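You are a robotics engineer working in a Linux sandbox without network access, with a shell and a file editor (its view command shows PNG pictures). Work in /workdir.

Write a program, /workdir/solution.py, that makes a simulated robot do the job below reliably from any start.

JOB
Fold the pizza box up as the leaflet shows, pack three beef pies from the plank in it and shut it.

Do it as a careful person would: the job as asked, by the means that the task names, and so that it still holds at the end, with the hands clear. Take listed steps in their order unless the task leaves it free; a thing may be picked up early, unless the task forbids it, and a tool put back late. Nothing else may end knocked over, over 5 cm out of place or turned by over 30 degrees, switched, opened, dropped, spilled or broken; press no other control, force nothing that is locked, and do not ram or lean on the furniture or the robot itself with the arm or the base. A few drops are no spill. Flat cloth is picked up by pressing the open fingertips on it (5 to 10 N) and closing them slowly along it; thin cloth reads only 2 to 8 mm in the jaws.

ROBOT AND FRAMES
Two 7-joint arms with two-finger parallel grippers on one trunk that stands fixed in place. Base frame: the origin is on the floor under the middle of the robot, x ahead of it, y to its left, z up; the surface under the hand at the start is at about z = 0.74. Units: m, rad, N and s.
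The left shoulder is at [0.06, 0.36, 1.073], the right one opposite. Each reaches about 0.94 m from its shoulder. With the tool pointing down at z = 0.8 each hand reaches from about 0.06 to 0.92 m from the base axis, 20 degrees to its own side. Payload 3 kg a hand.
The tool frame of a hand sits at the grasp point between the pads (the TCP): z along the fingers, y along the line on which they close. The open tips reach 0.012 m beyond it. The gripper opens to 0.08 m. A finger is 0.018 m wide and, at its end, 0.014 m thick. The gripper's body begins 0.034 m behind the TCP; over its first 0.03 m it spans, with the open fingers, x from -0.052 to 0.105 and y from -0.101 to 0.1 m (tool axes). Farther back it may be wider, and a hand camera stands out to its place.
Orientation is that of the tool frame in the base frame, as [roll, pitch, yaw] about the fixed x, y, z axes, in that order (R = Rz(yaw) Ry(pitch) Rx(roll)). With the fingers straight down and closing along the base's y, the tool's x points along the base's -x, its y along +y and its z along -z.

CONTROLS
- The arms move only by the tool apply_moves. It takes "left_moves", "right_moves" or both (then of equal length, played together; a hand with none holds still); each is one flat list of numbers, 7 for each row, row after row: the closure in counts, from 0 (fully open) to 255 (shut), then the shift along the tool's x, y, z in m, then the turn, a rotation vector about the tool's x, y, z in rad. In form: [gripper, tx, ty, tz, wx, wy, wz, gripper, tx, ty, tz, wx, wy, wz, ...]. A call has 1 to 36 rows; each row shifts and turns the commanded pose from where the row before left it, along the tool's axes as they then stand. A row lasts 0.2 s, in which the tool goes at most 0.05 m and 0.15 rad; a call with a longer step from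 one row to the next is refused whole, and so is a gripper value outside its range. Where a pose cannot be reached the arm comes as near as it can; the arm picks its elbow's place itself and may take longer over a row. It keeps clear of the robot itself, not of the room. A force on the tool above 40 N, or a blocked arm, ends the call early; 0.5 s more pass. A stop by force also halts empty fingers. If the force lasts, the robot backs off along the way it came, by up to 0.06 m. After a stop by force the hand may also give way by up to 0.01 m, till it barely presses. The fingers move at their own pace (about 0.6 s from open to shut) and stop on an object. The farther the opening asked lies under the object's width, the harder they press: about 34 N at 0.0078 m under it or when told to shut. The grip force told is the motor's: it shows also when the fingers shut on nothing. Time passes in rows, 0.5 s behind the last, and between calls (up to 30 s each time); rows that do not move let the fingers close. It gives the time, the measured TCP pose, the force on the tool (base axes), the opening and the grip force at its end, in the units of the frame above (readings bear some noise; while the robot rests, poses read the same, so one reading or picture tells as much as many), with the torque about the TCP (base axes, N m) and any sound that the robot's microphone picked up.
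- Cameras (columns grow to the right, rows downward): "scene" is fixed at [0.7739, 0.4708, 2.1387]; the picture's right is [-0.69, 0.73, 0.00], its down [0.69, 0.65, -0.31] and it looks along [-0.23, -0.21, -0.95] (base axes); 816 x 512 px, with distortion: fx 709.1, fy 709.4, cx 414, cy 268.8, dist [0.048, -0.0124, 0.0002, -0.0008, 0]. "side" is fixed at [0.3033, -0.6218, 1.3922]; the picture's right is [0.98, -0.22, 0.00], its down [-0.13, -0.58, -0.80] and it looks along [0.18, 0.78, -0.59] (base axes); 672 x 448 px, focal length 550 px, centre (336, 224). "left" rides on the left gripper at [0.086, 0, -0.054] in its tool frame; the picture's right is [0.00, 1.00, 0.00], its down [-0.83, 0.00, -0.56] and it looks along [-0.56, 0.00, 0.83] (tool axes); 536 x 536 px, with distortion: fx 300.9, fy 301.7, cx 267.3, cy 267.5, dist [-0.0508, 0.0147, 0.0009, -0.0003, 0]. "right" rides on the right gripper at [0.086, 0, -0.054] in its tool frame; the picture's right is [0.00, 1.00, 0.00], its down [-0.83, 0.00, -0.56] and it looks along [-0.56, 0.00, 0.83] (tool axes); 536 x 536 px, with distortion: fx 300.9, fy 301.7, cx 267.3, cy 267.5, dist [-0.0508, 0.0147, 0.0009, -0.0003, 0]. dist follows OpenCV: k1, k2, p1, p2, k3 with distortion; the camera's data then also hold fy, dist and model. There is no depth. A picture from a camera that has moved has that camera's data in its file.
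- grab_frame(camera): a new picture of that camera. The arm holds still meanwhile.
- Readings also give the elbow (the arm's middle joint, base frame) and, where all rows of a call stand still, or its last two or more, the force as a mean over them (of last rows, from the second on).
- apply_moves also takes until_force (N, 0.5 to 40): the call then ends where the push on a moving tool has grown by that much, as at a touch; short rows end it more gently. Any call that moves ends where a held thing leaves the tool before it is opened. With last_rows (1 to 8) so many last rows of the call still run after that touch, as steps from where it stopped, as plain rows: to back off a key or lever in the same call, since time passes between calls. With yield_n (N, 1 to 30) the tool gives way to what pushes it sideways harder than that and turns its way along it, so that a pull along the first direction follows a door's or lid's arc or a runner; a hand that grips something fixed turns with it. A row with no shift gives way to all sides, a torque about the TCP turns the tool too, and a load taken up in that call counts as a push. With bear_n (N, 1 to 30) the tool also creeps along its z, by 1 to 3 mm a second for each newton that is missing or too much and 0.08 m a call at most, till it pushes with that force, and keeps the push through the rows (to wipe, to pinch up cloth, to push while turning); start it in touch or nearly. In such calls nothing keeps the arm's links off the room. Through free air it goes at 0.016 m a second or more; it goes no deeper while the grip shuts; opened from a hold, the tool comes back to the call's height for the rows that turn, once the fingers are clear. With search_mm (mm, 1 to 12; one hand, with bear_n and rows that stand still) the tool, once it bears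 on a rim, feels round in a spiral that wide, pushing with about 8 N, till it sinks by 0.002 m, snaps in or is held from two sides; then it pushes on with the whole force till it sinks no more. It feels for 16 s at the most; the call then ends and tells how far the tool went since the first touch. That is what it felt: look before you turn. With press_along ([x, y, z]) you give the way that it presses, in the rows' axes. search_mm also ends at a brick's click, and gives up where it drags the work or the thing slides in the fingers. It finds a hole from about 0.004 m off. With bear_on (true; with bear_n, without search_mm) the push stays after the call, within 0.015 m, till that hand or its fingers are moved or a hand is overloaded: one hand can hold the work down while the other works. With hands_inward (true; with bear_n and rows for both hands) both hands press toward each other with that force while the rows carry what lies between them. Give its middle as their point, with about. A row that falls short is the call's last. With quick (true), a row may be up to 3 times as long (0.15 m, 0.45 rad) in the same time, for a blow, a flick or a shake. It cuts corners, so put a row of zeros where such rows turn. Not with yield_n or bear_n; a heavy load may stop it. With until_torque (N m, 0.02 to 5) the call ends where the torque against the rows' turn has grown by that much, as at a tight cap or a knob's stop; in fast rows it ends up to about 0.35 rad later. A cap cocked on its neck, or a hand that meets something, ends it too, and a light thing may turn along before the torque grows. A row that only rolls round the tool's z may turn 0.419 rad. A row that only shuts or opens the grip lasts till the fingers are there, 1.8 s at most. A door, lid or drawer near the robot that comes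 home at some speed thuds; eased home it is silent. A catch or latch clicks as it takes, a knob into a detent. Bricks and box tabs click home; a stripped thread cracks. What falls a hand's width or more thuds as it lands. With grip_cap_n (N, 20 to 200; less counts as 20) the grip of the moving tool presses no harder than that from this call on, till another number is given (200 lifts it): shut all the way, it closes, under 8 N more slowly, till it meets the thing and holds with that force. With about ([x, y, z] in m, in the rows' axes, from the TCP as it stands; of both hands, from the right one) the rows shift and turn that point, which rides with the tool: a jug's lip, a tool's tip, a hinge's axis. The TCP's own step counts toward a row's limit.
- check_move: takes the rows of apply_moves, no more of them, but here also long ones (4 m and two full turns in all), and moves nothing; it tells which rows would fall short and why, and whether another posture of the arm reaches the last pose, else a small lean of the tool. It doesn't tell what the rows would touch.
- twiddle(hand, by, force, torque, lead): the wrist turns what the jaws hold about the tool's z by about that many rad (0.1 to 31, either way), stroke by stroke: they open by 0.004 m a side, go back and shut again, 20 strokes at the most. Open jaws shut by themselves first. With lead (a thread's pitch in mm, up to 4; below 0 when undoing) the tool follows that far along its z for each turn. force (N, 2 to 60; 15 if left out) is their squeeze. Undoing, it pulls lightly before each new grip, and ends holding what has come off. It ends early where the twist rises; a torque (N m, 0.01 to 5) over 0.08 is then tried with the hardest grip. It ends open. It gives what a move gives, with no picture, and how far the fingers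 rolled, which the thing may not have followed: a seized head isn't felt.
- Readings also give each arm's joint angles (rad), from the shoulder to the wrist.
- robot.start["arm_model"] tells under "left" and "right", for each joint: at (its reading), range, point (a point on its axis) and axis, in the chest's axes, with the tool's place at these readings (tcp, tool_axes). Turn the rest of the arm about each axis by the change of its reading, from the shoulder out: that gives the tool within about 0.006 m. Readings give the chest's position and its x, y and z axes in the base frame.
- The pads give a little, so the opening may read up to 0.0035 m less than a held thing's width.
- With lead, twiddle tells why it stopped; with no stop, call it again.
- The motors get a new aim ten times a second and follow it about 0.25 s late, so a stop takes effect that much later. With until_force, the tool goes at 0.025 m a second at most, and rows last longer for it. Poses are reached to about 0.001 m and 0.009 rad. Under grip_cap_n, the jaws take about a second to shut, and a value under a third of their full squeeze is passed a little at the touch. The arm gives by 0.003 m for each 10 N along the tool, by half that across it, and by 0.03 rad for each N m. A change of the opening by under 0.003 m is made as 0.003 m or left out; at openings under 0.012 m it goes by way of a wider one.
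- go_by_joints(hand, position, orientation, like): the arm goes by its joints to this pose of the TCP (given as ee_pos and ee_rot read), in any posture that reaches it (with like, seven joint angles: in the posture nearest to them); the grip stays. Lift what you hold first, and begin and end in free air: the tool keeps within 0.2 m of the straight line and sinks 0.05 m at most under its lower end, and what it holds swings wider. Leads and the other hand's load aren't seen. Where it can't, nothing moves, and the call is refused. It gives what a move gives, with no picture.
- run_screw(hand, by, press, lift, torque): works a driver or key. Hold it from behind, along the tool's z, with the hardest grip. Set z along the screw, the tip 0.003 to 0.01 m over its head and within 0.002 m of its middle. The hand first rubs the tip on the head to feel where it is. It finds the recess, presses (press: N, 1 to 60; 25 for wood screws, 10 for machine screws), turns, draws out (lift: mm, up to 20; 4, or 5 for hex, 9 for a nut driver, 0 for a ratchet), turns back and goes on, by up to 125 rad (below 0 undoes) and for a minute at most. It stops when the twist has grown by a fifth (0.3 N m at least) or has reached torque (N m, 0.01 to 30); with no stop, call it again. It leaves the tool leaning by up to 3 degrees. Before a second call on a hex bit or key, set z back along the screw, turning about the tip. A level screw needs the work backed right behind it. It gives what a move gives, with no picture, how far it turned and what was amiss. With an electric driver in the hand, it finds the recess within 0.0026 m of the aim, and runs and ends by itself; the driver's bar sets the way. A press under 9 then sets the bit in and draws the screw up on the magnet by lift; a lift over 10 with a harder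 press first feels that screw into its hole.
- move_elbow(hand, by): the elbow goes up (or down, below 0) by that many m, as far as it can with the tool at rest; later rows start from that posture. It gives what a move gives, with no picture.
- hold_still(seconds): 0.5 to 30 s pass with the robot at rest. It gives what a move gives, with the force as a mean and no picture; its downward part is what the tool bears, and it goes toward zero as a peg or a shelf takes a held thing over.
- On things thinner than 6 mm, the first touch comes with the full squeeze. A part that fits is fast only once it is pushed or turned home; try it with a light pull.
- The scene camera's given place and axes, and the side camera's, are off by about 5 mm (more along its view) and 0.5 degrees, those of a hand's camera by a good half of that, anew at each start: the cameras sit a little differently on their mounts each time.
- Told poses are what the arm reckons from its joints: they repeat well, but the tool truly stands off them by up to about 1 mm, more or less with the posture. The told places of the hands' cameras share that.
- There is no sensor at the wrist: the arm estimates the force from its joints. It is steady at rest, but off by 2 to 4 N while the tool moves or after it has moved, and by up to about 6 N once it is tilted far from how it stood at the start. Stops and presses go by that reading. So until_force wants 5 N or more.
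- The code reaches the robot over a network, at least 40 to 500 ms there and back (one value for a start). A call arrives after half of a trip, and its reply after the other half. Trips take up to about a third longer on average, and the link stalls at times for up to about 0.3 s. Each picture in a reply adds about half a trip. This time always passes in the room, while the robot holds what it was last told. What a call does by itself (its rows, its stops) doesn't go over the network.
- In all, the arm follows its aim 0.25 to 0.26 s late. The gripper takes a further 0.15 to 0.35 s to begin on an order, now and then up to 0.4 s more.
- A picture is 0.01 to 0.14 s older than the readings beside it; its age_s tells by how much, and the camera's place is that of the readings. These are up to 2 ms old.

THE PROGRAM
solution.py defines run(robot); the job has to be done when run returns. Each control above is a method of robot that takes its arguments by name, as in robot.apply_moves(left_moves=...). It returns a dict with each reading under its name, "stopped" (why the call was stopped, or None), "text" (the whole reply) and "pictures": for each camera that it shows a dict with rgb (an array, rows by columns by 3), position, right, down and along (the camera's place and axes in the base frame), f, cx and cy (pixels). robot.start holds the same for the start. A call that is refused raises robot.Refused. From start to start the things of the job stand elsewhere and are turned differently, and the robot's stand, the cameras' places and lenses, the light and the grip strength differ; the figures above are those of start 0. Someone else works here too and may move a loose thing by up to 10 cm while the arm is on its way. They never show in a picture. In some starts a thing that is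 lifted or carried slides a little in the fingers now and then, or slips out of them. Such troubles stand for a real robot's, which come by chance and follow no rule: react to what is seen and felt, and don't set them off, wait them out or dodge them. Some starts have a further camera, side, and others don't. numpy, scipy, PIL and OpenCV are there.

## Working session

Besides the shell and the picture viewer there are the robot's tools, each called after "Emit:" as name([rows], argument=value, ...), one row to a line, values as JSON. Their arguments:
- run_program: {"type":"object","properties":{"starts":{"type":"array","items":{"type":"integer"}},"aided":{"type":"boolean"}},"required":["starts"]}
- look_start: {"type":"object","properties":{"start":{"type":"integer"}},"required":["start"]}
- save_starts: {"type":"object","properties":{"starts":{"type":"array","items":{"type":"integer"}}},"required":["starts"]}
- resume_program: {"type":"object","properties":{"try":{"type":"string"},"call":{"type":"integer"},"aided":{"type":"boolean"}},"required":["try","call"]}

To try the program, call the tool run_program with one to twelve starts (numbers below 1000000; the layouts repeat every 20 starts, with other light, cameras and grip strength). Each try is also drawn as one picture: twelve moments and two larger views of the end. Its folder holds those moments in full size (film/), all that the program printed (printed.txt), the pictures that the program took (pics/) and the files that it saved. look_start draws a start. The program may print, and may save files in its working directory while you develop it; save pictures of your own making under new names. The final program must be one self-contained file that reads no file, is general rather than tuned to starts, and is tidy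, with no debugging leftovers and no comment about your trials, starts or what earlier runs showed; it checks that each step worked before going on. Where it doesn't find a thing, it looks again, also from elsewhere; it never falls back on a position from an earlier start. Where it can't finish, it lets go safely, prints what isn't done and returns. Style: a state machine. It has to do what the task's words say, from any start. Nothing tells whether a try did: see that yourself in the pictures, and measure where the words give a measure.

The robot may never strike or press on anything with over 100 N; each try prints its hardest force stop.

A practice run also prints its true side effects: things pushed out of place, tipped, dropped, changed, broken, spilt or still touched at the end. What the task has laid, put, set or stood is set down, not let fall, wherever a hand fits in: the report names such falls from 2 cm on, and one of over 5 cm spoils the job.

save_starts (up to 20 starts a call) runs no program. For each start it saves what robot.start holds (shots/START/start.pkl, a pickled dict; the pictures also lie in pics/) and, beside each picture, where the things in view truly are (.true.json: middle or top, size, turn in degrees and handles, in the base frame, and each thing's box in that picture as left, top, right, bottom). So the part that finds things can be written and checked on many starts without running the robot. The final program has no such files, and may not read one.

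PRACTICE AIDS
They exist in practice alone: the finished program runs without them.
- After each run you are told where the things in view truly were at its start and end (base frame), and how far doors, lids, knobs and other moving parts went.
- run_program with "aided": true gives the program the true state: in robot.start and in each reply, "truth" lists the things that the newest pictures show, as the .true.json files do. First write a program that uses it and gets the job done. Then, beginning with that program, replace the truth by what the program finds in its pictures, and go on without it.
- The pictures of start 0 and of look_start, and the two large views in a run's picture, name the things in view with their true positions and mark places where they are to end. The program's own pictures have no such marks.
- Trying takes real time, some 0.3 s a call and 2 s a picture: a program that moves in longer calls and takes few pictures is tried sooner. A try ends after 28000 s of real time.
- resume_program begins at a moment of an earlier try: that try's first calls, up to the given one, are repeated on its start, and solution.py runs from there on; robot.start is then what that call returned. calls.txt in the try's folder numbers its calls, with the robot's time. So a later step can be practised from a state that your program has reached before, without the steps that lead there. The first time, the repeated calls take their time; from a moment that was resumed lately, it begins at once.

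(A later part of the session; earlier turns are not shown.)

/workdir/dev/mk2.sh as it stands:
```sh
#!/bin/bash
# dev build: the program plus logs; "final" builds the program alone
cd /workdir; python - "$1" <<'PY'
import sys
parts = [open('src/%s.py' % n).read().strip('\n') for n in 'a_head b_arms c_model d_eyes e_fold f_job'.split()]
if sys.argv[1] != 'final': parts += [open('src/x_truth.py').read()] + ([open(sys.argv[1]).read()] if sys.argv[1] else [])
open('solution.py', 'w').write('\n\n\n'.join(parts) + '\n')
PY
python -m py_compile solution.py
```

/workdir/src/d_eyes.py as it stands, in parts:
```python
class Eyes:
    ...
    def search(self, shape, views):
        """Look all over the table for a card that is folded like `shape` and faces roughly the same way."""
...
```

```bash
cd /workdir && grep -h "press/" runs/1[0-4]*/trace.txt | grep -v "e\[-\?[0-9.]* -\?[0-9.]* -\?0" | python -c "
import sys,re,collections,numpy as np
D=collections.defaultdict(list)
for l in sys.stdin:
    m=re.search(r'press/(\w+) (\w)\[.*?\] e\[(.*?)\] F\[(.*?)\]',l)
    if not m: continue
    e=[float(x) for x in m.group(3).split()]; F=[float(x) for x in m.group(4).split()]
    if e[2]>3: D[m.group(1),m.group(2)].append((e[2],np.linalg.norm(F)))
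for k,v in D.items():
    v=np.array(v); print(k,len(v),np.percentile(v,(0,10,50,90,100),axis=0).T.round(1).tolist())
"; tail -3 runs/150_start251/log.txt; tail -14 runs/150_start251/trace.txt | cut -c1-200
```

```text
('hold_lid', 'l') 108 [[8.2, 8.6, 9.1, 9.6, 10.3], [14.7, 15.8, 18.3, 20.5, 23.9]]
('fold_ears', 'l') 49 [[6.4, 8.9, 9.1, 9.4, 9.8], [14.6, 22.5, 25.3, 28.4, 29.7]]
('fold_ears', 'r') 48 [[8.4, 8.7, 9.0, 9.3, 9.5], [19.2, 23.1, 26.0, 27.6, 28.3]]
('raise_front', 'r') 46 [[8.3, 8.6, 8.8, 9.1, 9.3], [18.3, 22.5, 25.7, 27.6, 30.5]]
('hold_tray', 'l') 86 [[6.5, 6.8, 7.2, 7.6, 8.1], [14.9, 15.9, 18.4, 21.0, 28.2]]
('hold_flat', 'l') 5 [[9.1, 9.1, 9.2, 9.4, 9.4], [14.6, 14.6, 16.4, 16.8, 16.9]]
find          t=108 box 554 -19 0.1 flap=2 fW=2 nS=2 nW=2 nBe=-2
sides         t=149 box 551 -18 -0.1 fS=81 nS=81 nBe=-0
108 view/look l[-0 69 199] e[-0.4 -0.7 -1.3] F[1 -1 0] w80.0 g0 r[ 0 -220 199] e[0.2 0.1 -1 ] F[2 -1 -0] w80.0 g0 elb 21 -8 y268 q3 0.1 0.1 
111 line_up/fold_sides l[150 20 121] e[0.1 -0.3 1.3] F[0 0 2] w80.0 g0 r[-149 -19 120] e[1.3 1 -0.4] F[1 -1 -1] w80.0 g0 elb 6 -19 y224 q3 0.0 0.3 
113 feel_table/buckle l[153 0 14] e[0.2 0.2 -1.2] F[2 -0 2] w40.0 g0 r[-152 -1 15] e[0.4 -0.5 -0.1] F[0 -1 -0] w40.0 g0 elb 2 -43 y202 q3 0.0 0.2 
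115 feel_table/buckle l[153 0 13] e[0.5 0.2 2.9] F[-1 1 8] w40.2 g1 r[-152 -0 11] e[0 -0 0.6] F[-1 -0 1] w40.0 g0 elb 1 -43 y202 q3 0.0 0.2 
117 buckle/fold_sides l[147 2 19] e[4.9 1.5 2.8] F[13 -1 1] w40.0 g0 r[-148 1 16] e[-5.2 0.6 -1.3] F[-12 -2 -1] w40.0 g0 elb 2 -43 y203 q3 0.0 0.2 
120 buckle/fold_sides l[156 -0 25] e[-0 -0.1 0 ] F[1 -1 2] w40.0 g0 r[-155 0 24] e[0.2 0.4 0.1] F[1 0 -1] w40.0 g0 elb 3 -37 y204 q3 0.0 0.2 fS=14 nS=13
121 fold_sides/sides l[155 -0 17] e[-0.1 -0.1 1.3] F[1 0 1] w40.0 g0 r[-155 1 16] e[-0 0.9 0.8] F[0 -2 -0] w40.0 g0 elb 6 -33 y205 q3 0.0 0.2 
123 fold_sides/sides l[132 1 43] e[3.9 0.6 2.9] F[10 -1 5] w40.0 g0 r[-132 -0 38] e[-3.2 -0.1 -1 ] F[-9 1 -3] w40.0 g0 elb 7 -18 y208 q3 0.0 0.1 fS=55 nS=44
126 fold_sides/sides r[-79 -0 37] e[-1 -0.2 0.2] F[-8 -2 2] w40.0 g0 elb 7 26 y208 q3 0.0 -0.2 nS=135 fS=52
130 fold_sides/sides l[79 1 34] e[3.5 0.8 3 ] F[6 1 6] w40.0 g0 elb 36 27 y216 q3 0.1 -0.2 fS=136 nBe=-3 nFe=-2
140 fold_sides/sides r[-138 -0 40] e[0.5 -0.3 -0.9] F[2 1 -2] w40.0 g0 l[132 1 43] e[0.1 0.6 -0.8] F[1 -1 1] w40.0 g0 elb 12 -14 y210 q3 0.1 0.1 nS=80 fS=80
142 fall_out/fold_sides l[76 131 139] e[-0.2 -0 -1 ] F[1 -0 1] w40.0 g0 r[-77 -131 140] e[-1 -0.6 0 ] F[-0 1 0] w40.0 g0 elb 5 -6 y278 q3 0.0 0.2 
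145 view/look l[70 20 201] e[-0 0.3 0.8] F[0 -1 0] w80.0 g0 r[68 -281 201] e[-1.6 -0.9 0.7] F[0 1 -1] w80.0 g0 elb 8 -14 y229 q3 0.2 -0.0 
149 view/look l[-0 69 201] e[-0 -0.6 0.6] F[0 -1 1] w80.0 g0 r[-0 -220 200] e[-0 0.4 0.4] F[2 -2 -1] w80.0 g0 elb 24 -7 y270 q3 0.2 0.1 
```

```bash
cd /workdir && cat > /tmp/e4.py <<'EOF'
def run(robot):
    print(robot.start['text'][:1500])
    from PIL import Image
    for cam in ('scene', 'left', 'right'):
        r = robot.grab_frame(camera=cam)
        print(cam, [(t['name'][10:], round(t['now'])) for t in r.get('truth', []) if 'now' in t])
EOF
dev/mk2.sh /tmp/e4.py; grep -h While runs/13[47]_start*/printed.txt | cut -c1-120
```

```text
While rolling the front wall over: stopped in row 2 (left hand): the force on the tool passed its limit at 40 N (the rea
While rolling the front wall over: stopped in row 2 (left hand): the force on the tool passed its limit at 40 N (the rea
While raising the front wall: stopped in row 6 (left hand): the force on the tool passed its limit at 40 N (the readings
While rolling the front wall over: stopped in row 2 (left hand): the force on the tool passed its limit at 40 N (the rea
While rolling the front wall over: stopped in row 4 (right hand): the force on the tool passed its limit at 40 N (the re
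While folding the front ears: stopped in row 12 (right hand): the force on the tool passed its limit at 40 N (the readin
While lifting the wings: stopped in row 6 (right hand): the force on the tool passed its limit at 40 N (the readings are
While lifting the wings: stopped in row 6 (right hand): the force on the tool passed its limit at 40 N (the readings are
While packing the pies: the pie is not between the fingers
While packing the pies: the pie is no longer there
While packing the pies: the pie is no longer there
While packing the pies: the pie is no longer there
While packing the pies: the pie is no longer there
While packing the pies: the pie is no longer there
While packing the pies: the pie is no longer there
While packing the pies: the pie is no longer there
While folding the front ears: stopped in row 2 (left hand): the force on the tool passed its limit at 46 N (the readings
While folding the front ears: stopped in row 2 (left hand): the force on the tool passed its limit at 56 N (the readings
While folding the front ears: stopped in row 2 (left hand): the force on the tool passed its limit at 50 N (the readings
While folding the front ears: stopped in row 2 (left hand): the force on the tool passed its limit at 55 N (the readings
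While folding the front ears: stopped in row 2 (left hand): the force on the tool passed its limit at 46 N (the readings
While lifting the wings: stopped in row 6 (right hand): the force on the tool passed its limit at 40 N (the readings are
While raising the front wall: stopped in row 6 (left hand): the force on the tool passed its limit at 40 N (the readings
While folding the side walls: out of reach
While folding the side walls: out of reach
While letting go: out of reach
While folding the side walls: out of reach
While letting go: out of reach
While folding the side walls: out of reach
While letting go: out of reach
```

Emit:
resume_program(try="147_start242", call=101, aided=true)

```text
start 242: the program ran to its end; ended at 234 s after 3 calls; force stops 1, the hardest at 40 N; side effects: pz box lid is still touched; pz box right front ear is still touched; picture: runs/151_start242/film.png
truly, at the start (base frame, m): pizza box middle [0.652, 0.174, 0.741], turned 174.0 degrees; beef pie middle [0.641, 0.608, 0.766], turned 166.0 degrees; pizza box inside top [0.652, 0.173, 0.743], turned 174.0 degrees; beef pie middle [0.544, 0.626, 0.766], turned 126.0 degrees; beef pie middle [0.446, 0.621, 0.766], turned 86.0 degrees; pizza box right back ear middle [0.524, 0.068, 0.741], turned to 0.0 degrees (shut 90.0, open 0.0); pizza box right side middle [0.537, 0.187, 0.741], turned to 0.0 degrees (shut 90.0, open 0.0); pizza box right lid wing middle [0.52, -0.052, 0.741], turned to 0.0 degrees (shut 90.0, open 0.0); pizza box back wall middle [0.639, 0.054, 0.741], turned to -0.0 degrees (shut 90.0, open 0.0); pizza box lid middle [0.626, -0.061, 0.741], turned to 0.0 degrees (shut 90.0, open 0.0); plank middle [0.544, 0.62, 0.746], turned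 -94.0 degrees; pizza box right front ear middle [0.551, 0.309, 0.741], turned to -0.0 degrees (shut 90.0, open 0.0); pizza box left back ear middle [0.753, 0.042, 0.741], turned to 0.0 degrees (shut 90.0, open 0.0); pizza box lid flap middle [0.613, -0.171, 0.741], turned to 0.0 degrees (shut 90.0, open 0.0); pizza box front wall middle [0.665, 0.294, 0.741], turned to -0.0 degrees (shut 90.0, open 0.0); pizza box left lid wing middle [0.73, -0.076, 0.741], turned to 0.0 degrees (shut 90.0, open 0.0)
truly, at the end (base frame, m): pizza box middle [0.494, -0.023, 0.742], turned -180.0 degrees; beef pie middle [0.641, 0.608, 0.766], turned 166.0 degrees; pizza box inside top [0.494, -0.024, 0.743], turned -180.0 degrees; beef pie middle [0.544, 0.626, 0.766], turned 126.0 degrees; beef pie middle [0.446, 0.621, 0.766], turned 86.0 degrees; pizza box right front ear middle [0.431, 0.072, 0.765], turned to 86.8 degrees (shut 90.0, open 0.0); pizza box back wall middle [0.495, -0.144, 0.741], turned to -0.0 degrees (shut 90.0, open 0.0); pizza box front wall middle [0.493, 0.098, 0.742], turned to 0.2 degrees (shut 90.0, open 0.0); pizza box wall top middle [0.492, 0.125, 0.742], turned to -0.2 degrees (shut 90.0, open 0.0); pizza box lid middle [0.495, -0.259, 0.741], turned to 0.0 degrees (shut 90.0, open 0.0); pizza box inner wall middle [0.492, 0.152, 0.742], turned to 0.2 degrees (shut 90.0, open 0.0); pizza box right back ear middle [0.43, -0.116, 0.765], turned to 91.7 degrees (shut 90.0, open 0.0); pizza box left back ear middle [0.565, -0.115, 0.771], turned to 90.9 degrees (shut 90.0, open 0.0); pizza box left front ear middle [0.562, 0.07, 0.772], turned to 92.4 degrees (shut 90.0, open 0.0); pizza box right side middle [0.402, -0.023, 0.766], turned to 90.2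 degrees (shut 90.0, open 0.0); pizza box right lid wing middle [0.39, -0.263, 0.742], turned to 0.3 degrees (shut 90.0, open 0.0)
truly, parts that move: pizza box right back ear turns from 90 (shut) to 0 (open) degrees: 0 at the start, -3 to 157.9 on the way, 91.7 at the end; pizza box right side turns from 90 (shut) to 0 (open) degrees: 0 at the start, 0 to 136.5 on the way, 90.2 at the end; pizza box right lid wing turns from 90 (shut) to 0 (open) degrees: 0 at the start, 0 to 0.3 on the way, 0.3 at the end; pizza box back wall turns from 90 (shut) to 0 (open) degrees: -0 at the start, -0.6 to -0 on the way, -0 at the end; pizza box lid turns from 90 (shut) to 0 (open) degrees: 0 at the start, 0 to 0.4 on the way, 0 at the end; pizza box right front ear turns from 90 (shut) to 0 (open) degrees: -0 at the start, -2.9 to 86.9 on the way, 86.8 at the end; pizza box left back ear turns from 90 (shut) to 0 (open) degrees: 0 at the start, -1.8 to 156.3 on the way, 90.9 at the end; pizza box lid flap turns from 90 (shut) to 0 (open) degrees: 0 at the start, 0 to 0 on the way, 0 at the end
time: 232.7
left_ee_pos: [0.4456, 0.0917, 0.7756]
left_ee_rot: [3.141, 0.108, -3.133]
left_contact_force: [-0.5, 0.2, 0.2]
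left_ft_torque: [0.21, 0.05, -0.05]
left_grip_width: 0.0
left_gripper_force: 26.5
left_joint angles: [0.531, 0.407, 0.024, 2.501, -0.443, 0.155, 0.995]
left_elbow: [0.232, 0.257, 1.33]
right_ee_pos: [0.4926, -0.1935, 0.7553]
right_ee_rot: [3.141, -0.007, -1.583]
right_contact_force: [-2.1, -1.1, 1.7]
right_ft_torque: [0.08, -0.22, 0.07]
right_grip_width: 0.0799
right_gripper_force: 0.0
right_joint angles: [0.194, 0.464, 0.126, 2.463, -0.278, 0.229, -0.983]
right_elbow: [0.2689, -0.3091, 1.3191]
left joints allow a turn about the tool's z of: [5.236, -2.269]
chest position: [-0.0002, -0.0001, 1.073]
chest axes: [[1.0, 0.0, 0.0001], [0.0, 1.0, 0.0], [-0.0001, 0.0, 1.0]]
stops so far: 1, the hardest at 40 N
stopped in row 11 (right hand): the force on the tool passed its limit at 40 N (the readings are from after the stop); the commanded pose is now the measured one
scene [('right front ear', 87), ('back wall', 0), ('front wall', 0), ('wall top', 0), ('lid', 0), ('inner wall', 0), ('right back ear', 92), ('left back ear', 91), ('left front ear', 92), ('right side', 90), ('right lid wing', 0)]
left [('right front ear', 87), ('back wall', 0), ('front wall', 0), ('wall top', 0), ('lid', 0), ('inner wall', 0), ('right back ear', 92), ('left back ear', 91), ('left front ear', 92), ('right side', 90), ('right lid wing', 0)]
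right [('right front ear', 87), ('back wall', 0), ('front wall', 0), ('wall top', 0), ('lid', 0), ('inner wall', 0), ('right back ear', 92), ('left back ear', 91), ('left front ear', 92), ('right side', 90), ('right lid wing', 0)]
```

```bash
cd /workdir && dev/mk2.sh final && cp solution.py dev/final_v4.py && diff dev/final_v3.py solution.py
```

```text
729a730
>         leans = {'left': ((52, 125), (0, 25)), 'right': ((25, 125), (0, 16))}
732c733
<             return creases[hand].tool(0, np.interp(slope, (80, 125), (0, 25 if hand == 'left' else 16)))
---
>             return creases[hand].tool(0, np.interp(slope, *leans[hand]))
```

Emit:
run_program(starts=[270,271,273,275,248,249,252,254,256,257,258,259])

```text
start 270: the program ran to its end; ended at 851 s after 350 calls; force stops 0; side effects: none; picture: runs/152_start270/film.png
truly, at the start (base frame, m): pizza box middle [0.606, 0.196, 0.741], turned 171.0 degrees; beef pie middle [0.679, 0.505, 0.766], turned -94.0 degrees; pizza box inside top [0.606, 0.195, 0.743], turned 171.0 degrees; beef pie middle [0.581, 0.499, 0.766], turned -54.0 degrees; beef pie middle [0.484, 0.518, 0.766], turned -14.0 degrees; plank middle [0.581, 0.505, 0.746], turned 86.0 degrees; pizza box right lid wing middle [0.465, -0.024, 0.741], turned to 0.0 degrees (shut 90.0, open 0.0); pizza box right back ear middle [0.474, 0.095, 0.741], turned to 0.0 degrees (shut 90.0, open 0.0); pizza box right front ear middle [0.511, 0.335, 0.741], turned to -0.0 degrees (shut 90.0, open 0.0); pizza box lid middle [0.57, -0.037, 0.741], turned to 0.0 degrees (shut 90.0, open 0.0); pizza box back wall middle [0.588, 0.077, 0.741], turned to -0.0 degrees (shut 90.0, open 0.0); pizza box inner wall middle [0.633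, 0.369, 0.741], turned to 0.0 degrees (shut 90.0, open 0.0); pizza box lid flap middle [0.553, -0.147, 0.741], turned to 0.0 degrees (shut 90.0, open 0.0); pizza box right side middle [0.492, 0.214, 0.741], turned to 0.0 degrees (shut 90.0, open 0.0); pizza box wall top middle [0.629, 0.343, 0.741], turned to -0.0 degrees (shut 90.0, open 0.0); pizza box left lid wing middle [0.674, -0.057, 0.741], turned to 0.0 degrees (shut 90.0, open 0.0)
truly, at the end (base frame, m): pizza box middle [0.49, 0.019, 0.741], turned 179.0 degrees; beef pie middle [0.491, -0.008, 0.757], turned 176.0 degrees; pizza box inside top [0.49, 0.017, 0.743], turned 179.0 degrees; beef pie middle [0.449, 0.052, 0.757], turned -144.0 degrees; beef pie middle [0.534, 0.052, 0.757], turned -105.0 degrees; pizza box wall top middle [0.491, 0.112, 0.79], turned to 80.3 degrees (shut 90.0, open 0.0); pizza box lid middle [0.49, 0.014, 0.79], turned to 89.3 degrees (shut 90.0, open 0.0); pizza box lid flap middle [0.491, 0.102, 0.771], turned to 99.8 degrees (shut 90.0, open 0.0); pizza box inner wall middle [0.491, 0.108, 0.767], turned to 98.7 degrees (shut 90.0, open 0.0); pizza box front wall middle [0.491, 0.116, 0.766], turned to 89.5 degrees (shut 90.0, open 0.0); pizza box right front ear middle [0.429, 0.113, 0.766], turned to 89.6 degrees (shut 90.0, open 0.0); pizza box left front ear middle [0.554, 0.111, 0.766], turned to 89.6 degrees (shut 90.0, open 0.0); pizza box right lid wing middle [0.402, 0.019, 0.771], turned to 87.6 degrees (shut 90.0, open 0.0); pizza box left lid wing middle [0.578, 0.017, 0.771], turned to 87.6 degrees (shut 90.0, open 0.0); pizza box back wall middle [0.489, -0.078, 0.766], turned to 90.5 degrees (shut 90.0, open 0.0); pizza box right side middle [0.398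, 0.02, 0.766], turned to 89.1 degrees (shut 90.0, open 0.0)
truly, parts that move: pizza box right lid wing turns from 90 (shut) to 0 (open) degrees: 0 at the start, 0 to 96.7 on the way, 87.6 at the end; pizza box right back ear turns from 90 (shut) to 0 (open) degrees: 0 at the start, -4 to 157.4 on the way, 91 at the end; pizza box right front ear turns from 90 (shut) to 0 (open) degrees: -0 at the start, -3.9 to 159.2 on the way, 89.6 at the end; pizza box lid turns from 90 (shut) to 0 (open) degrees: 0 at the start, -1.9 to 89.3 on the way, 89.3 at the end; pizza box back wall turns from 90 (shut) to 0 (open) degrees: -0 at the start, -2.5 to 90.5 on the way, 90.5 at the end; pizza box inner wall turns from 90 (shut) to 0 (open) degrees: 0 at the start, 0 to 107.5 on the way, 98.7 at the end; pizza box lid flap turns from 90 (shut) to 0 (open) degrees: 0 at the start, 0 to 171.4 on the way, 99.8 at the end; pizza box right side turns from 90 (shut) to 0 (open) degrees: 0 at the start, 0 to 137.1 on the way, 89.1 at the end
The box is folded, packed and shut.

start 271: the program ran to its end; ended at 573 s after 286 calls; force stops 0; side effects: none; picture: runs/152_start271/film.png
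truly, at the start (base frame, m): pizza box middle [0.67, 0.062, 0.741], turned 142.0 degrees; beef pie middle [0.676, 0.449, 0.766], turned -50.0 degrees; pizza box inside top [0.669, 0.061, 0.743], turned 142.0 degrees; beef pie middle [0.578, 0.461, 0.766], turned -10.0 degrees; beef pie middle [0.774, 0.46, 0.766], turned -90.0 degrees; pizza box back wall middle [0.597, -0.033, 0.741], turned to -0.0 degrees (shut 90.0, open 0.0); pizza box left side middle [0.762, -0.008, 0.741], turned to 0.0 degrees (shut 90.0, open 0.0); pizza box left back ear middle [0.688, -0.103, 0.741], turned to 0.0 degrees (shut 90.0, open 0.0); pizza box right side middle [0.579, 0.133, 0.741], turned to 0.0 degrees (shut 90.0, open 0.0); pizza box right back ear middle [0.506, 0.038, 0.741], turned to 0.0 degrees (shut 90.0, open 0.0); pizza box front wall middle [0.744, 0.158, 0.741], turned to -0.0 degrees (shut 90.0, open 0.0); pizza box lid middle [0.526, -0.124, 0.741], turned to 0.0 degrees (shut 90.0, open 0.0); pizza box left front ear middle [0.837, 0.089, 0.741], turned to -0.0 degrees (shut 90.0, open 0.0); pizza box left lid wing middle [0.608, -0.192, 0.741], turned to 0.0 degrees (shut 90.0, open 0.0); pizza box wall top middle [0.761, 0.18, 0.741], turned to -0.0 degrees (shut 90.0, open 0.0); pizza box right lid wing middle [0.44, -0.062, 0.741], turned to 0.0 degrees (shut 90.0, open 0.0)
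truly, at the end (base frame, m): pizza box middle [0.538, -0.016, 0.742], turned -173.0 degrees; beef pie middle [0.676, 0.449, 0.766], turned -50.0 degrees; pizza box inside top [0.538, -0.018, 0.743], turned -173.0 degrees; beef pie middle [0.578, 0.461, 0.766], turned -10.0 degrees; beef pie middle [0.774, 0.46, 0.766], turned -90.0 degrees; pizza box wall top middle [0.526, 0.077, 0.79], turned to 77.6 degrees (shut 90.0, open 0.0); pizza box inner wall middle [0.526, 0.073, 0.767], turned to 101.4 degrees (shut 90.0, open 0.0); pizza box front wall middle [0.526, 0.08, 0.766], turned to 89.5 degrees (shut 90.0, open 0.0); pizza box right front ear middle [0.464, 0.069, 0.766], turned to 89.6 degrees (shut 90.0, open 0.0); pizza box left front ear middle [0.588, 0.084, 0.766], turned to 89.6 degrees (shut 90.0, open 0.0); pizza box lid middle [0.567, -0.25, 0.741], turned to 0.0 degrees (shut 90.0, open 0.0); pizza box right side middle [0.446, -0.027, 0.766], turned to 88.6 degrees (shut 90.0, open 0.0); pizza box left lid wing middle [0.667, -0.241, 0.754], turned to 43.7 degrees (shut 90.0, open 0.0); pizza box left side middle [0.629, -0.005, 0.766], turned to 88.7 degrees (shut 90.0, open 0.0); pizza box right lid wing middle [0.463, -0.267, 0.748], turned to 20.5 degrees (shut 90.0, open 0.0); pizza box back wall middle [0.553, -0.136, 0.742], turned to -0.0 degrees (shut 90.0, open 0.0)
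truly, parts that move: pizza box back wall turns from 90 (shut) to 0 (open) degrees: -0 at the start, -0.6 to 0.2 on the way, -0 at the end; pizza box left side turns from 90 (shut) to 0 (open) degrees: 0 at the start, 0 to 137.9 on the way, 88.7 at the end; pizza box left back ear turns from 90 (shut) to 0 (open) degrees: 0 at the start, -5.2 to 157 on the way, 90.1 at the end; pizza box right side turns from 90 (shut) to 0 (open) degrees: 0 at the start, 0 to 134.5 on the way, 88.6 at the end; pizza box right back ear turns from 90 (shut) to 0 (open) degrees: 0 at the start, -0.5 to 156.4 on the way, 89.8 at the end; pizza box front wall turns from 90 (shut) to 0 (open) degrees: -0 at the start, -0 to 90.6 on the way, 89.5 at the end; pizza box lid turns from 90 (shut) to 0 (open) degrees: 0 at the start, -0.7 to 0.2 on the way, 0 at the end; pizza box left front ear turns from 90 (shut) to 0 (open) degrees: -0 at the start, -5 to 156.2 on the way, 89.6 at the end
Not finished: folding the wings did not succeed, and the steps after it are not done.

start 273: the program ran to its end; ended at 623 s after 324 calls; force stops 0; side effects: none; picture: runs/152_start273/film.png
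truly, at the start (base frame, m): pizza box middle [0.462, -0.012, 0.741], turned -177.0 degrees; beef pie middle [0.536, 0.319, 0.766], turned -100.0 degrees; pizza box inside top [0.462, -0.014, 0.743], turned -177.0 degrees; beef pie middle [0.343, 0.354, 0.766], turned -20.0 degrees; beef pie middle [0.438, 0.325, 0.766], turned -60.0 degrees; pizza box back wall middle [0.468, -0.133, 0.741], turned to -0.0 degrees (shut 90.0, open 0.0); pizza box left side middle [0.578, -0.006, 0.741], turned to 0.0 degrees (shut 90.0, open 0.0); pizza box left back ear middle [0.584, -0.126, 0.741], turned to 0.0 degrees (shut 90.0, open 0.0); pizza box right side middle [0.347, -0.018, 0.741], turned to 0.0 degrees (shut 90.0, open 0.0); pizza box right back ear middle [0.353, -0.138, 0.741], turned to 0.0 degrees (shut 90.0, open 0.0); pizza box front wall middle [0.456, 0.108, 0.741], turned to -0.0 degrees (shut 90.0, open 0.0); pizza box lid middle [0.474, -0.248, 0.741], turned to 0.0 degrees (shut 90.0, open 0.0); pizza box wall top middle [0.455, 0.136, 0.741], turned to -0.0 degrees (shut 90.0, open 0.0); pizza box left front ear middle [0.571, 0.116, 0.741], turned to -0.0 degrees (shut 90.0, open 0.0); pizza box left lid wing middle [0.58, -0.246, 0.741], turned to 0.0 degrees (shut 90.0, open 0.0); pizza box right front ear middle [0.341, 0.104, 0.741], turned to -0.0 degrees (shut 90.0, open 0.0)
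truly, at the end (base frame, m): pizza box middle [0.439, 0.023, 0.741], turned 180.0 degrees; beef pie middle [0.44, -0.004, 0.757], turned -101.0 degrees; pizza box inside top [0.439, 0.021, 0.743], turned 180.0 degrees; beef pie middle [0.397, 0.056, 0.757], turned -61.0 degrees; beef pie middle [0.481, 0.056, 0.757], turned -43.0 degrees; pizza box wall top middle [0.439, 0.116, 0.79], turned to 79.9 degrees (shut 90.0, open 0.0); pizza box lid middle [0.439, 0.018, 0.79], turned to 89.6 degrees (shut 90.0, open 0.0); pizza box lid flap middle [0.439, 0.106, 0.77], turned to 99.3 degrees (shut 90.0, open 0.0); pizza box inner wall middle [0.439, 0.113, 0.767], turned to 99.1 degrees (shut 90.0, open 0.0); pizza box front wall middle [0.439, 0.12, 0.766], turned to 89.5 degrees (shut 90.0, open 0.0); pizza box right front ear middle [0.377, 0.116, 0.766], turned to 89.6 degrees (shut 90.0, open 0.0); pizza box left front ear middle [0.502, 0.116, 0.766], turned to 89.6 degrees (shut 90.0, open 0.0); pizza box right lid wing middle [0.351, 0.022, 0.771], turned to 87.6 degrees (shut 90.0, open 0.0); pizza box left lid wing middle [0.527, 0.021, 0.771], turned to 87.6 degrees (shut 90.0, open 0.0); pizza box back wall middle [0.439, -0.074, 0.766], turned to 90.3 degrees (shut 90.0, open 0.0); pizza box right side middle [0.347, 0.023, 0.766], turned to 89.1 degrees (shut 90.0, open 0.0)
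truly, parts that move: pizza box back wall turns from 90 (shut) to 0 (open) degrees: -0 at the start, -0.7 to 90.5 on the way, 90.3 at the end; pizza box left side turns from 90 (shut) to 0 (open) degrees: 0 at the start, 0 to 136.6 on the way, 89.1 at the end; pizza box left back ear turns from 90 (shut) to 0 (open) degrees: 0 at the start, -3.1 to 157.8 on the way, 90.3 at the end; pizza box right side turns from 90 (shut) to 0 (open) degrees: 0 at the start, 0 to 136.2 on the way, 89.1 at the end; pizza box right back ear turns from 90 (shut) to 0 (open) degrees: 0 at the start, -2.7 to 156.3 on the way, 89.8 at the end; pizza box front wall turns from 90 (shut) to 0 (open) degrees: -0 at the start, -0.1 to 90.7 on the way, 89.5 at the end; pizza box lid turns from 90 (shut) to 0 (open) degrees: 0 at the start, -2 to 89.6 on the way, 89.6 at the end; pizza box wall top turns from 90 (shut) to 0 (open) degrees: -0 at the start, -0.2 to 84.5 on the way, 79.9 at the end
The box is folded, packed and shut.

start 275: the program ran to its end; ended at 651 s after 336 calls; force stops 0; side effects: none; picture: runs/152_start275/film.png
truly, at the start (base frame, m): pizza box middle [0.387, 0.09, 0.741], turned -175.0 degrees; beef pie middle [0.513, 0.53, 0.766], turned -144.0 degrees; pizza box inside top [0.388, 0.088, 0.743], turned -175.0 degrees; beef pie middle [0.378, 0.388, 0.766], turned 136.0 degrees; beef pie middle [0.436, 0.467, 0.766], turned 176.0 degrees; box leaflet middle [0.692, -0.086, 0.873], turned -95.0 degrees; pizza box left back ear middle [0.513, -0.019, 0.741], turned to 0.0 degrees (shut 90.0, open 0.0); pizza box left side middle [0.503, 0.101, 0.741], turned to 0.0 degrees (shut 90.0, open 0.0); pizza box left lid wing middle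 [0.515, -0.139, 0.741], turned to 0.0 degrees (shut 90.0, open 0.0); plank middle [0.441, 0.463, 0.746], turned -44.0 degrees; pizza box left front ear middle [0.491, 0.222, 0.741], turned to -0.0 degrees (shut 90.0, open 0.0); pizza box back wall middle [0.398, -0.03, 0.741], turned to -0.0 degrees (shut 90.0, open 0.0); pizza box lid middle [0.409, -0.145, 0.741], turned to 0.0 degrees (shut 90.0, open 0.0); pizza box inner wall middle [0.371, 0.264, 0.741], turned to 0.0 degrees (shut 90.0, open 0.0); pizza box front wall middle [0.376, 0.21, 0.741], turned to -0.0 degrees (shut 90.0, open 0.0); pizza box wall top middle [0.374, 0.238, 0.741], turned to -0.0 degrees (shut 90.0, open 0.0)
truly, at the end (base frame, m): pizza box middle [0.405, 0.029, 0.741], turned -180.0 degrees; beef pie middle [0.406, 0.003, 0.757], turned 99.0 degrees; pizza box inside top [0.405, 0.028, 0.743], turned -180.0 degrees; beef pie middle [0.363, 0.063, 0.757], turned 87.0 degrees; beef pie middle [0.447, 0.063, 0.757], turned 127.0 degrees; pizza box wall top middle [0.405, 0.123, 0.79], turned to 80.6 degrees (shut 90.0, open 0.0); pizza box lid middle [0.405, 0.025, 0.789], turned to 89.9 degrees (shut 90.0, open 0.0); pizza box lid flap middle [0.405, 0.113, 0.769], turned to 99.1 degrees (shut 90.0, open 0.0); pizza box inner wall middle [0.405, 0.119, 0.767], turned to 98.4 degrees (shut 90.0, open 0.0); pizza box front wall middle [0.405, 0.126, 0.766], turned to 89.5 degrees (shut 90.0, open 0.0); pizza box right front ear middle [0.343, 0.123, 0.766], turned to 89.6 degrees (shut 90.0, open 0.0); pizza box left front ear middle [0.468, 0.123, 0.766], turned to 89.6 degrees (shut 90.0, open 0.0); pizza box right lid wing middle [0.318, 0.028, 0.77], turned to 87.6 degrees (shut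 90.0, open 0.0); pizza box left lid wing middle [0.493, 0.028, 0.77], turned to 87.6 degrees (shut 90.0, open 0.0); pizza box back wall middle [0.406, -0.067, 0.766], turned to 90.3 degrees (shut 90.0, open 0.0); pizza box right side middle [0.314, 0.029, 0.766], turned to 89.1 degrees (shut 90.0, open 0.0)
truly, parts that move: pizza box left back ear turns from 90 (shut) to 0 (open) degrees: 0 at the start, -3.3 to 156.7 on the way, 89.8 at the end; pizza box left side turns from 90 (shut) to 0 (open) degrees: 0 at the start, 0 to 136.7 on the way, 89.1 at the end; pizza box left lid wing turns from 90 (shut) to 0 (open) degrees: 0 at the start, 0 to 99.8 on the way, 87.6 at the end; pizza box left front ear turns from 90 (shut) to 0 (open) degrees: -0 at the start, -3.2 to 155.4 on the way, 89.6 at the end; pizza box back wall turns from 90 (shut) to 0 (open) degrees: -0 at the start, -0.8 to 90.5 on the way, 90.3 at the end; pizza box lid turns from 90 (shut) to 0 (open) degrees: 0 at the start, -1.9 to 89.9 on the way, 89.9 at the end; pizza box inner wall turns from 90 (shut) to 0 (open) degrees: 0 at the start, 0 to 106.8 on the way, 98.4 at the end; pizza box front wall turns from 90 (shut) to 0 (open) degrees: -0 at the start, -0.1 to 90.6 on the way, 89.5 at the end
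The box is folded, packed and shut.

start 248: the program ran to its end; ended at 684 s after 348 calls; force stops 1, the hardest at 40 N; side effects: none; picture: runs/152_start248/film.png
truly, at the start (base frame, m): pizza box middle [0.439, 0.03, 0.741], turned -164.0 degrees; beef pie middle [0.529, 0.37, 0.766], turned 69.0 degrees; pizza box inside top [0.44, 0.028, 0.743], turned -164.0 degrees; beef pie middle [0.566, 0.278, 0.766], turned 109.0 degrees; beef pie middle [0.472, 0.45, 0.766], turned 29.0 degrees; plank middle [0.524, 0.367, 0.746], turned -151.0 degrees; pizza box inner wall middle [0.391, 0.198, 0.741], turned to 0.0 degrees (shut 90.0, open 0.0); pizza box wall top middle [0.399, 0.172, 0.741], turned to -0.0 degrees (shut 90.0, open 0.0); pizza box right side middle [0.328, -0.002, 0.741], turned to 0.0 degrees (shut 90.0, open 0.0); pizza box front wall middle [0.406, 0.146, 0.741], turned to -0.0 degrees (shut 90.0, open 0.0); pizza box left front ear middle [0.517, 0.179, 0.741], turned to -0.0 degrees (shut 90.0, open 0.0); pizza box back wall middle [0.472, -0.086, 0.741], turned to -0.0 degrees (shut 90.0, open 0.0); pizza box right front ear middle [0.295, 0.116, 0.741], turned to -0.0 degrees (shut 90.0, open 0.0); pizza box left side middle [0.551, 0.061, 0.741], turned to 0.0 degrees (shut 90.0, open 0.0); pizza box right back ear middle [0.361, -0.117, 0.741], turned to 0.0 degrees (shut 90.0, open 0.0); pizza box left back ear middle [0.583, -0.054, 0.741], turned to 0.0 degrees (shut 90.0, open 0.0)
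truly, at the end (base frame, m): pizza box middle [0.434, 0.02, 0.741], turned -178.0 degrees; beef pie middle [0.435, -0.006, 0.757], turned 109.0 degrees; pizza box inside top [0.434, 0.019, 0.743], turned -178.0 degrees; beef pie middle [0.391, 0.052, 0.757], turned 36.0 degrees; beef pie middle [0.476, 0.055, 0.757], turned -60.0 degrees; pizza box wall top middle [0.431, 0.114, 0.79], turned to 79.5 degrees (shut 90.0, open 0.0); pizza box lid middle [0.434, 0.016, 0.789], turned to 89.7 degrees (shut 90.0, open 0.0); pizza box lid flap middle [0.431, 0.104, 0.77], turned to 99.8 degrees (shut 90.0, open 0.0); pizza box inner wall middle [0.431, 0.11, 0.767], turned to 99.5 degrees (shut 90.0, open 0.0); pizza box front wall middle [0.431, 0.117, 0.766], turned to 89.5 degrees (shut 90.0, open 0.0); pizza box right front ear middle [0.368, 0.111, 0.766], turned to 89.6 degrees (shut 90.0, open 0.0); pizza box left front ear middle [0.493, 0.116, 0.766], turned to 89.6 degrees (shut 90.0, open 0.0); pizza box right lid wing middle [0.346, 0.016, 0.77], turned to 87.6 degrees (shut 90.0, open 0.0); pizza box left lid wing middle [0.522, 0.022, 0.77], turned to 87.6 degrees (shut 90.0, open 0.0); pizza box right side middle [0.342, 0.017, 0.766], turned to 89.1 degrees (shut 90.0, open 0.0); pizza box left side middle [0.526, 0.024, 0.766], turned to 89.1 degrees (shut 90.0, open 0.0)
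truly, parts that move: pizza box inner wall turns from 90 (shut) to 0 (open) degrees: 0 at the start, 0 to 110.2 on the way, 99.5 at the end; pizza box wall top turns from 90 (shut) to 0 (open) degrees: -0 at the start, -0.3 to 83.8 on the way, 79.5 at the end; pizza box right side turns from 90 (shut) to 0 (open) degrees: 0 at the start, 0 to 139.2 on the way, 89.1 at the end; pizza box front wall turns from 90 (shut) to 0 (open) degrees: -0 at the start, -0.1 to 90.6 on the way, 89.5 at the end; pizza box left front ear turns from 90 (shut) to 0 (open) degrees: -0 at the start, -1.1 to 155.8 on the way, 89.6 at the end; pizza box back wall turns from 90 (shut) to 0 (open) degrees: -0 at the start, -0.8 to 90.5 on the way, 90.5 at the end; pizza box right front ear turns from 90 (shut) to 0 (open) degrees: -0 at the start, -6.8 to 158.8 on the way, 89.6 at the end; pizza box left side turns from 90 (shut) to 0 (open) degrees: 0 at the start, 0 to 135.2 on the way, 89.1 at the end
While folding the wings: stopped in row 7 (left hand): the force on the tool passed its limit at 40 N (the readings are from after the stop); the commanded pose is now the measured one
The box is folded, packed and shut.

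start 249: the program ran to its end; ended at 699 s after 339 calls; force stops 1, the hardest at 40 N; side effects: none; picture: runs/152_start249/film.png
truly, at the start (base frame, m): pizza box middle [0.415, -0.004, 0.741], turned -172.0 degrees; beef pie middle [0.537, 0.335, 0.766], turned 138.0 degrees; pizza box inside top [0.416, -0.006, 0.743], turned -172.0 degrees; beef pie middle [0.635, 0.337, 0.766], turned 178.0 degrees; beef pie middle [0.441, 0.31, 0.766], turned 98.0 degrees; pizza box left back ear middle [0.546, -0.108, 0.741], turned to 0.0 degrees (shut 90.0, open 0.0); pizza box left side middle [0.53, 0.012, 0.741], turned to 0.0 degrees (shut 90.0, open 0.0); pizza box back wall middle [0.432, -0.124, 0.741], turned to -0.0 degrees (shut 90.0, open 0.0); plank middle [0.538, 0.329, 0.746], turned -82.0 degrees; pizza box left lid wing middle [0.553, -0.227, 0.741], turned to 0.0 degrees (shut 90.0, open 0.0); pizza box lid middle [0.448, -0.238, 0.741], turned to 0.0 degrees (shut 90.0, open 0.0); pizza box left front ear middle [0.513, 0.133, 0.741], turned to -0.0 degrees (shut 90.0, open 0.0); pizza box front wall middle [0.399, 0.115, 0.741], turned to -0.0 degrees (shut 90.0, open 0.0); pizza box right back ear middle [0.318, -0.14, 0.741], turned to 0.0 degrees (shut 90.0, open 0.0); pizza box right side middle [0.301, -0.021, 0.741], turned to 0.0 degrees (shut 90.0, open 0.0); pizza box wall top middle [0.395, 0.142, 0.741], turned to -0.0 degrees (shut 90.0, open 0.0)
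truly, at the end (base frame, m): pizza box middle [0.434, 0.029, 0.741], turned -178.0 degrees; beef pie middle [0.434, 0.002, 0.757], turned 101.0 degrees; pizza box inside top [0.434, 0.027, 0.743], turned -178.0 degrees; beef pie middle [0.389, 0.061, 0.757], turned 140.0 degrees; beef pie middle [0.476, 0.065, 0.757], turned 180.0 degrees; pizza box wall top middle [0.431, 0.122, 0.79], turned to 80.9 degrees (shut 90.0, open 0.0); pizza box lid middle [0.434, 0.024, 0.789], turned to 89.8 degrees (shut 90.0, open 0.0); pizza box lid flap middle [0.431, 0.112, 0.769], turned to 99.2 degrees (shut 90.0, open 0.0); pizza box inner wall middle [0.431, 0.118, 0.767], turned to 98.1 degrees (shut 90.0, open 0.0); pizza box front wall middle [0.431, 0.125, 0.766], turned to 89.5 degrees (shut 90.0, open 0.0); pizza box left front ear middle [0.493, 0.124, 0.766], turned to 89.6 degrees (shut 90.0, open 0.0); pizza box right front ear middle [0.368, 0.12, 0.766], turned to 89.6 degrees (shut 90.0, open 0.0); pizza box left lid wing middle [0.521, 0.03, 0.77], turned to 87.6 degrees (shut 90.0, open 0.0); pizza box right lid wing middle [0.346, 0.025, 0.77], turned to 87.6 degrees (shut 90.0, open 0.0); pizza box left side middle [0.526, 0.031, 0.766], turned to 89.2 degrees (shut 90.0, open 0.0); pizza box right side middle [0.342, 0.026, 0.766], turned to 89.2 degrees (shut 90.0, open 0.0)
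truly, parts that move: pizza box left back ear turns from 90 (shut) to 0 (open) degrees: 0 at the start, -0.7 to 157.7 on the way, 90.6 at the end; pizza box left side turns from 90 (shut) to 0 (open) degrees: 0 at the start, 0 to 134.8 on the way, 89.2 at the end; pizza box back wall turns from 90 (shut) to 0 (open) degrees: -0 at the start, -0.7 to 90.5 on the way, 90.5 at the end; pizza box left lid wing turns from 90 (shut) to 0 (open) degrees: 0 at the start, 0 to 97.6 on the way, 87.6 at the end; pizza box lid turns from 90 (shut) to 0 (open) degrees: 0 at the start, -1.9 to 89.8 on the way, 89.8 at the end; pizza box left front ear turns from 90 (shut) to 0 (open) degrees: -0 at the start, -0.6 to 156.2 on the way, 89.6 at the end; pizza box front wall turns from 90 (shut) to 0 (open) degrees: -0 at the start, -0.1 to 90.6 on the way, 89.5 at the end; pizza box right back ear turns from 90 (shut) to 0 (open) degrees: 0 at the start, -6.8 to 155.9 on the way, 89.9 at the end
While folding the flap: stopped in row 4 (right hand): the force on the tool passed its limit at 40 N (the readings are from after the stop); the commanded pose is now the measured one
The box is folded, packed and shut.

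start 252: the program ran to its end; ended at 733 s after 332 calls; force stops 0; side effects: none; picture: runs/152_start252/film.png
truly, at the start (base frame, m): pizza box middle [0.437, 0.041, 0.741], turned 169.0 degrees; beef pie middle [0.448, 0.416, 0.766], turned -71.0 degrees; pizza box inside top [0.437, 0.04, 0.743], turned 169.0 degrees; beef pie middle [0.361, 0.462, 0.766], turned -31.0 degrees; beef pie middle [0.544, 0.393, 0.766], turned -111.0 degrees; pizza box left side middle [0.551, 0.02, 0.741], turned to 0.0 degrees (shut 90.0, open 0.0); pizza box left front ear middle [0.573, 0.14, 0.741], turned to -0.0 degrees (shut 90.0, open 0.0); pizza box front wall middle [0.46, 0.16, 0.741], turned to -0.0 degrees (shut 90.0, open 0.0); box leaflet middle [0.767, 0.022, 0.873], turned -92.0 degrees; pizza box wall top middle [0.465, 0.187, 0.741], turned to -0.0 degrees (shut 90.0, open 0.0); plank middle [0.45, 0.422, 0.746], turned 69.0 degrees; pizza box inner wall middle [0.47, 0.213, 0.741], turned to 0.0 degrees (shut 90.0, open 0.0); pizza box left back ear middle [0.528, -0.098, 0.741], turned to 0.0 degrees (shut 90.0, open 0.0); pizza box back wall middle [0.415, -0.077, 0.741], turned to -0.0 degrees (shut 90.0, open 0.0); pizza box right side middle [0.323, 0.063, 0.741], turned to 0.0 degrees (shut 90.0, open 0.0); pizza box right front ear middle [0.346, 0.183, 0.741], turned to -0.0 degrees (shut 90.0, open 0.0)
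truly, at the end (base frame, m): pizza box middle [0.432, 0.025, 0.741], turned -178.0 degrees; beef pie middle [0.434, -0.002, 0.757], turned -162.0 degrees; pizza box inside top [0.432, 0.023, 0.743], turned -178.0 degrees; pizza box wall top middle [0.429, 0.118, 0.79], turned to 80.3 degrees (shut 90.0, open 0.0); pizza box lid middle [0.432, 0.02, 0.789], turned to 89.8 degrees (shut 90.0, open 0.0); pizza box lid flap middle [0.429, 0.108, 0.769], turned to 99.3 degrees (shut 90.0, open 0.0); pizza box inner wall middle [0.429, 0.115, 0.767], turned to 98.7 degrees (shut 90.0, open 0.0); pizza box front wall middle [0.429, 0.122, 0.766], turned to 89.5 degrees (shut 90.0, open 0.0); pizza box right front ear middle [0.366, 0.116, 0.766], turned to 89.6 degrees (shut 90.0, open 0.0); pizza box left front ear middle [0.491, 0.121, 0.766], turned to 89.6 degrees (shut 90.0, open 0.0); pizza box right lid wing middle [0.345, 0.02, 0.77], turned to 87.6 degrees (shut 90.0, open 0.0); pizza box left lid wing middle [0.52, 0.027, 0.77], turned to 87.6 degrees (shut 90.0, open 0.0); pizza box right side middle [0.34, 0.022, 0.766], turned to 89.2 degrees (shut 90.0, open 0.0); pizza box left side middle [0.524, 0.028, 0.766], turned to 89.2 degrees (shut 90.0, open 0.0); pizza box back wall middle [0.436, -0.071, 0.766], turned to 90.5 degrees (shut 90.0, open 0.0); pizza box left back ear middle [0.5, -0.066, 0.766], turned to 90.2 degrees (shut 90.0, open 0.0)
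truly, parts that move: pizza box left side turns from 90 (shut) to 0 (open) degrees: 0 at the start, 0 to 136.1 on the way, 89.2 at the end; pizza box left front ear turns from 90 (shut) to 0 (open) degrees: -0 at the start, -2.4 to 157.2 on the way, 89.6 at the end; pizza box front wall turns from 90 (shut) to 0 (open) degrees: -0 at the start, -0 to 90.6 on the way, 89.5 at the end; pizza box wall top turns from 90 (shut) to 0 (open) degrees: -0 at the start, -0.1 to 91 on the way, 80.3 at the end; pizza box inner wall turns from 90 (shut) to 0 (open) degrees: 0 at the start, 0 to 108.9 on the way, 98.7 at the end; pizza box left back ear turns from 90 (shut) to 0 (open) degrees: 0 at the start, -2.5 to 157 on the way, 90.2 at the end; pizza box back wall turns from 90 (shut) to 0 (open) degrees: -0 at the start, -0.6 to 90.5 on the way, 90.5 at the end; pizza box right side turns from 90 (shut) to 0 (open) degrees: 0 at the start, 0 to 137.4 on the way, 89.2 at the end
The box is folded, packed and shut.

start 254: the program ran to its end; ended at 772 s after 333 calls; force stops 0; side effects: none; picture: runs/152_start254/film.png
truly, at the start (base frame, m): pizza box middle [0.496, 0.024, 0.741], turned 152.0 degrees; beef pie middle [0.583, 0.506, 0.766], turned -123.0 degrees; pizza box inside top [0.495, 0.022, 0.743], turned 152.0 degrees; beef pie middle [0.506, 0.325, 0.766], turned 157.0 degrees; beef pie middle [0.533, 0.42, 0.766], turned -163.0 degrees; plank middle [0.539, 0.418, 0.746], turned -23.0 degrees; pizza box left side middle [0.598, -0.03, 0.741], turned to 0.0 degrees (shut 90.0, open 0.0); pizza box front wall middle [0.553, 0.131, 0.741], turned to -0.0 degrees (shut 90.0, open 0.0); pizza box left front ear middle [0.656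, 0.078, 0.741], turned to -0.0 degrees (shut 90.0, open 0.0); pizza box wall top middle [0.566, 0.155, 0.741], turned to -0.0 degrees (shut 90.0, open 0.0); box leaflet middle [0.798, -0.007, 0.873], turned -94.0 degrees; pizza box back wall middle [0.44, -0.083, 0.741], turned to -0.0 degrees (shut 90.0, open 0.0); pizza box inner wall middle [0.578, 0.179, 0.741], turned to 0.0 degrees (shut 90.0, open 0.0); pizza box right side middle [0.394, 0.078, 0.741], turned to 0.0 degrees (shut 90.0, open 0.0); pizza box left back ear middle [0.542, -0.136, 0.741], turned to 0.0 degrees (shut 90.0, open 0.0); pizza box right front ear middle [0.451, 0.186, 0.741], turned to -0.0 degrees (shut 90.0, open 0.0)
truly, at the end (base frame, m): pizza box middle [0.435, 0.027, 0.741], turned -179.0 degrees; beef pie middle [0.437, 0.0, 0.757], turned 157.0 degrees; pizza box inside top [0.435, 0.025, 0.743], turned -179.0 degrees; beef pie middle [0.395, 0.063, 0.757], turned 118.0 degrees; beef pie middle [0.48, 0.062, 0.757], turned 147.0 degrees; pizza box wall top middle [0.434, 0.12, 0.79], turned to 80.3 degrees (shut 90.0, open 0.0); pizza box lid middle [0.436, 0.022, 0.789], turned to 89.9 degrees (shut 90.0, open 0.0); pizza box lid flap middle [0.435, 0.11, 0.769], turned to 99.6 degrees (shut 90.0, open 0.0); pizza box inner wall middle [0.434, 0.117, 0.767], turned to 98.7 degrees (shut 90.0, open 0.0); pizza box front wall middle [0.434, 0.124, 0.766], turned to 89.5 degrees (shut 90.0, open 0.0); pizza box left front ear middle [0.497, 0.121, 0.766], turned to 89.6 degrees (shut 90.0, open 0.0); pizza box right front ear middle [0.372, 0.12, 0.766], turned to 89.6 degrees (shut 90.0, open 0.0); pizza box left lid wing middle [0.523, 0.026, 0.77], turned to 87.6 degrees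 (shut 90.0, open 0.0); pizza box right lid wing middle [0.348, 0.024, 0.77], turned to 87.6 degrees (shut 90.0, open 0.0); pizza box back wall middle [0.437, -0.07, 0.766], turned to 90.3 degrees (shut 90.0, open 0.0); pizza box left side middle [0.527, 0.028, 0.766], turned to 89.2 degrees (shut 90.0, open 0.0)
truly, parts that move: pizza box left side turns from 90 (shut) to 0 (open) degrees: 0 at the start, 0 to 136.4 on the way, 89.2 at the end; pizza box front wall turns from 90 (shut) to 0 (open) degrees: -0 at the start, -0.1 to 90.6 on the way, 89.5 at the end; pizza box left front ear turns from 90 (shut) to 0 (open) degrees: -0 at the start, -2.7 to 157.1 on the way, 89.6 at the end; pizza box wall top turns from 90 (shut) to 0 (open) degrees: -0 at the start, -0.1 to 92 on the way, 80.3 at the end; pizza box back wall turns from 90 (shut) to 0 (open) degrees: -0 at the start, -0.9 to 90.5 on the way, 90.3 at the end; pizza box inner wall turns from 90 (shut) to 0 (open) degrees: 0 at the start, 0 to 107.6 on the way, 98.7 at the end; pizza box right side turns from 90 (shut) to 0 (open) degrees: 0 at the start, 0 to 135.3 on the way, 89.1 at the end; pizza box left back ear turns from 90 (shut) to 0 (open) degrees: 0 at the start, -2.9 to 157.9 on the way, 90.9 at the end
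The box is folded, packed and shut.

start 256: the program ran to its end; ended at 668 s after 347 calls; force stops 1, the hardest at 40 N; side effects: none; picture: runs/152_start256/film.png
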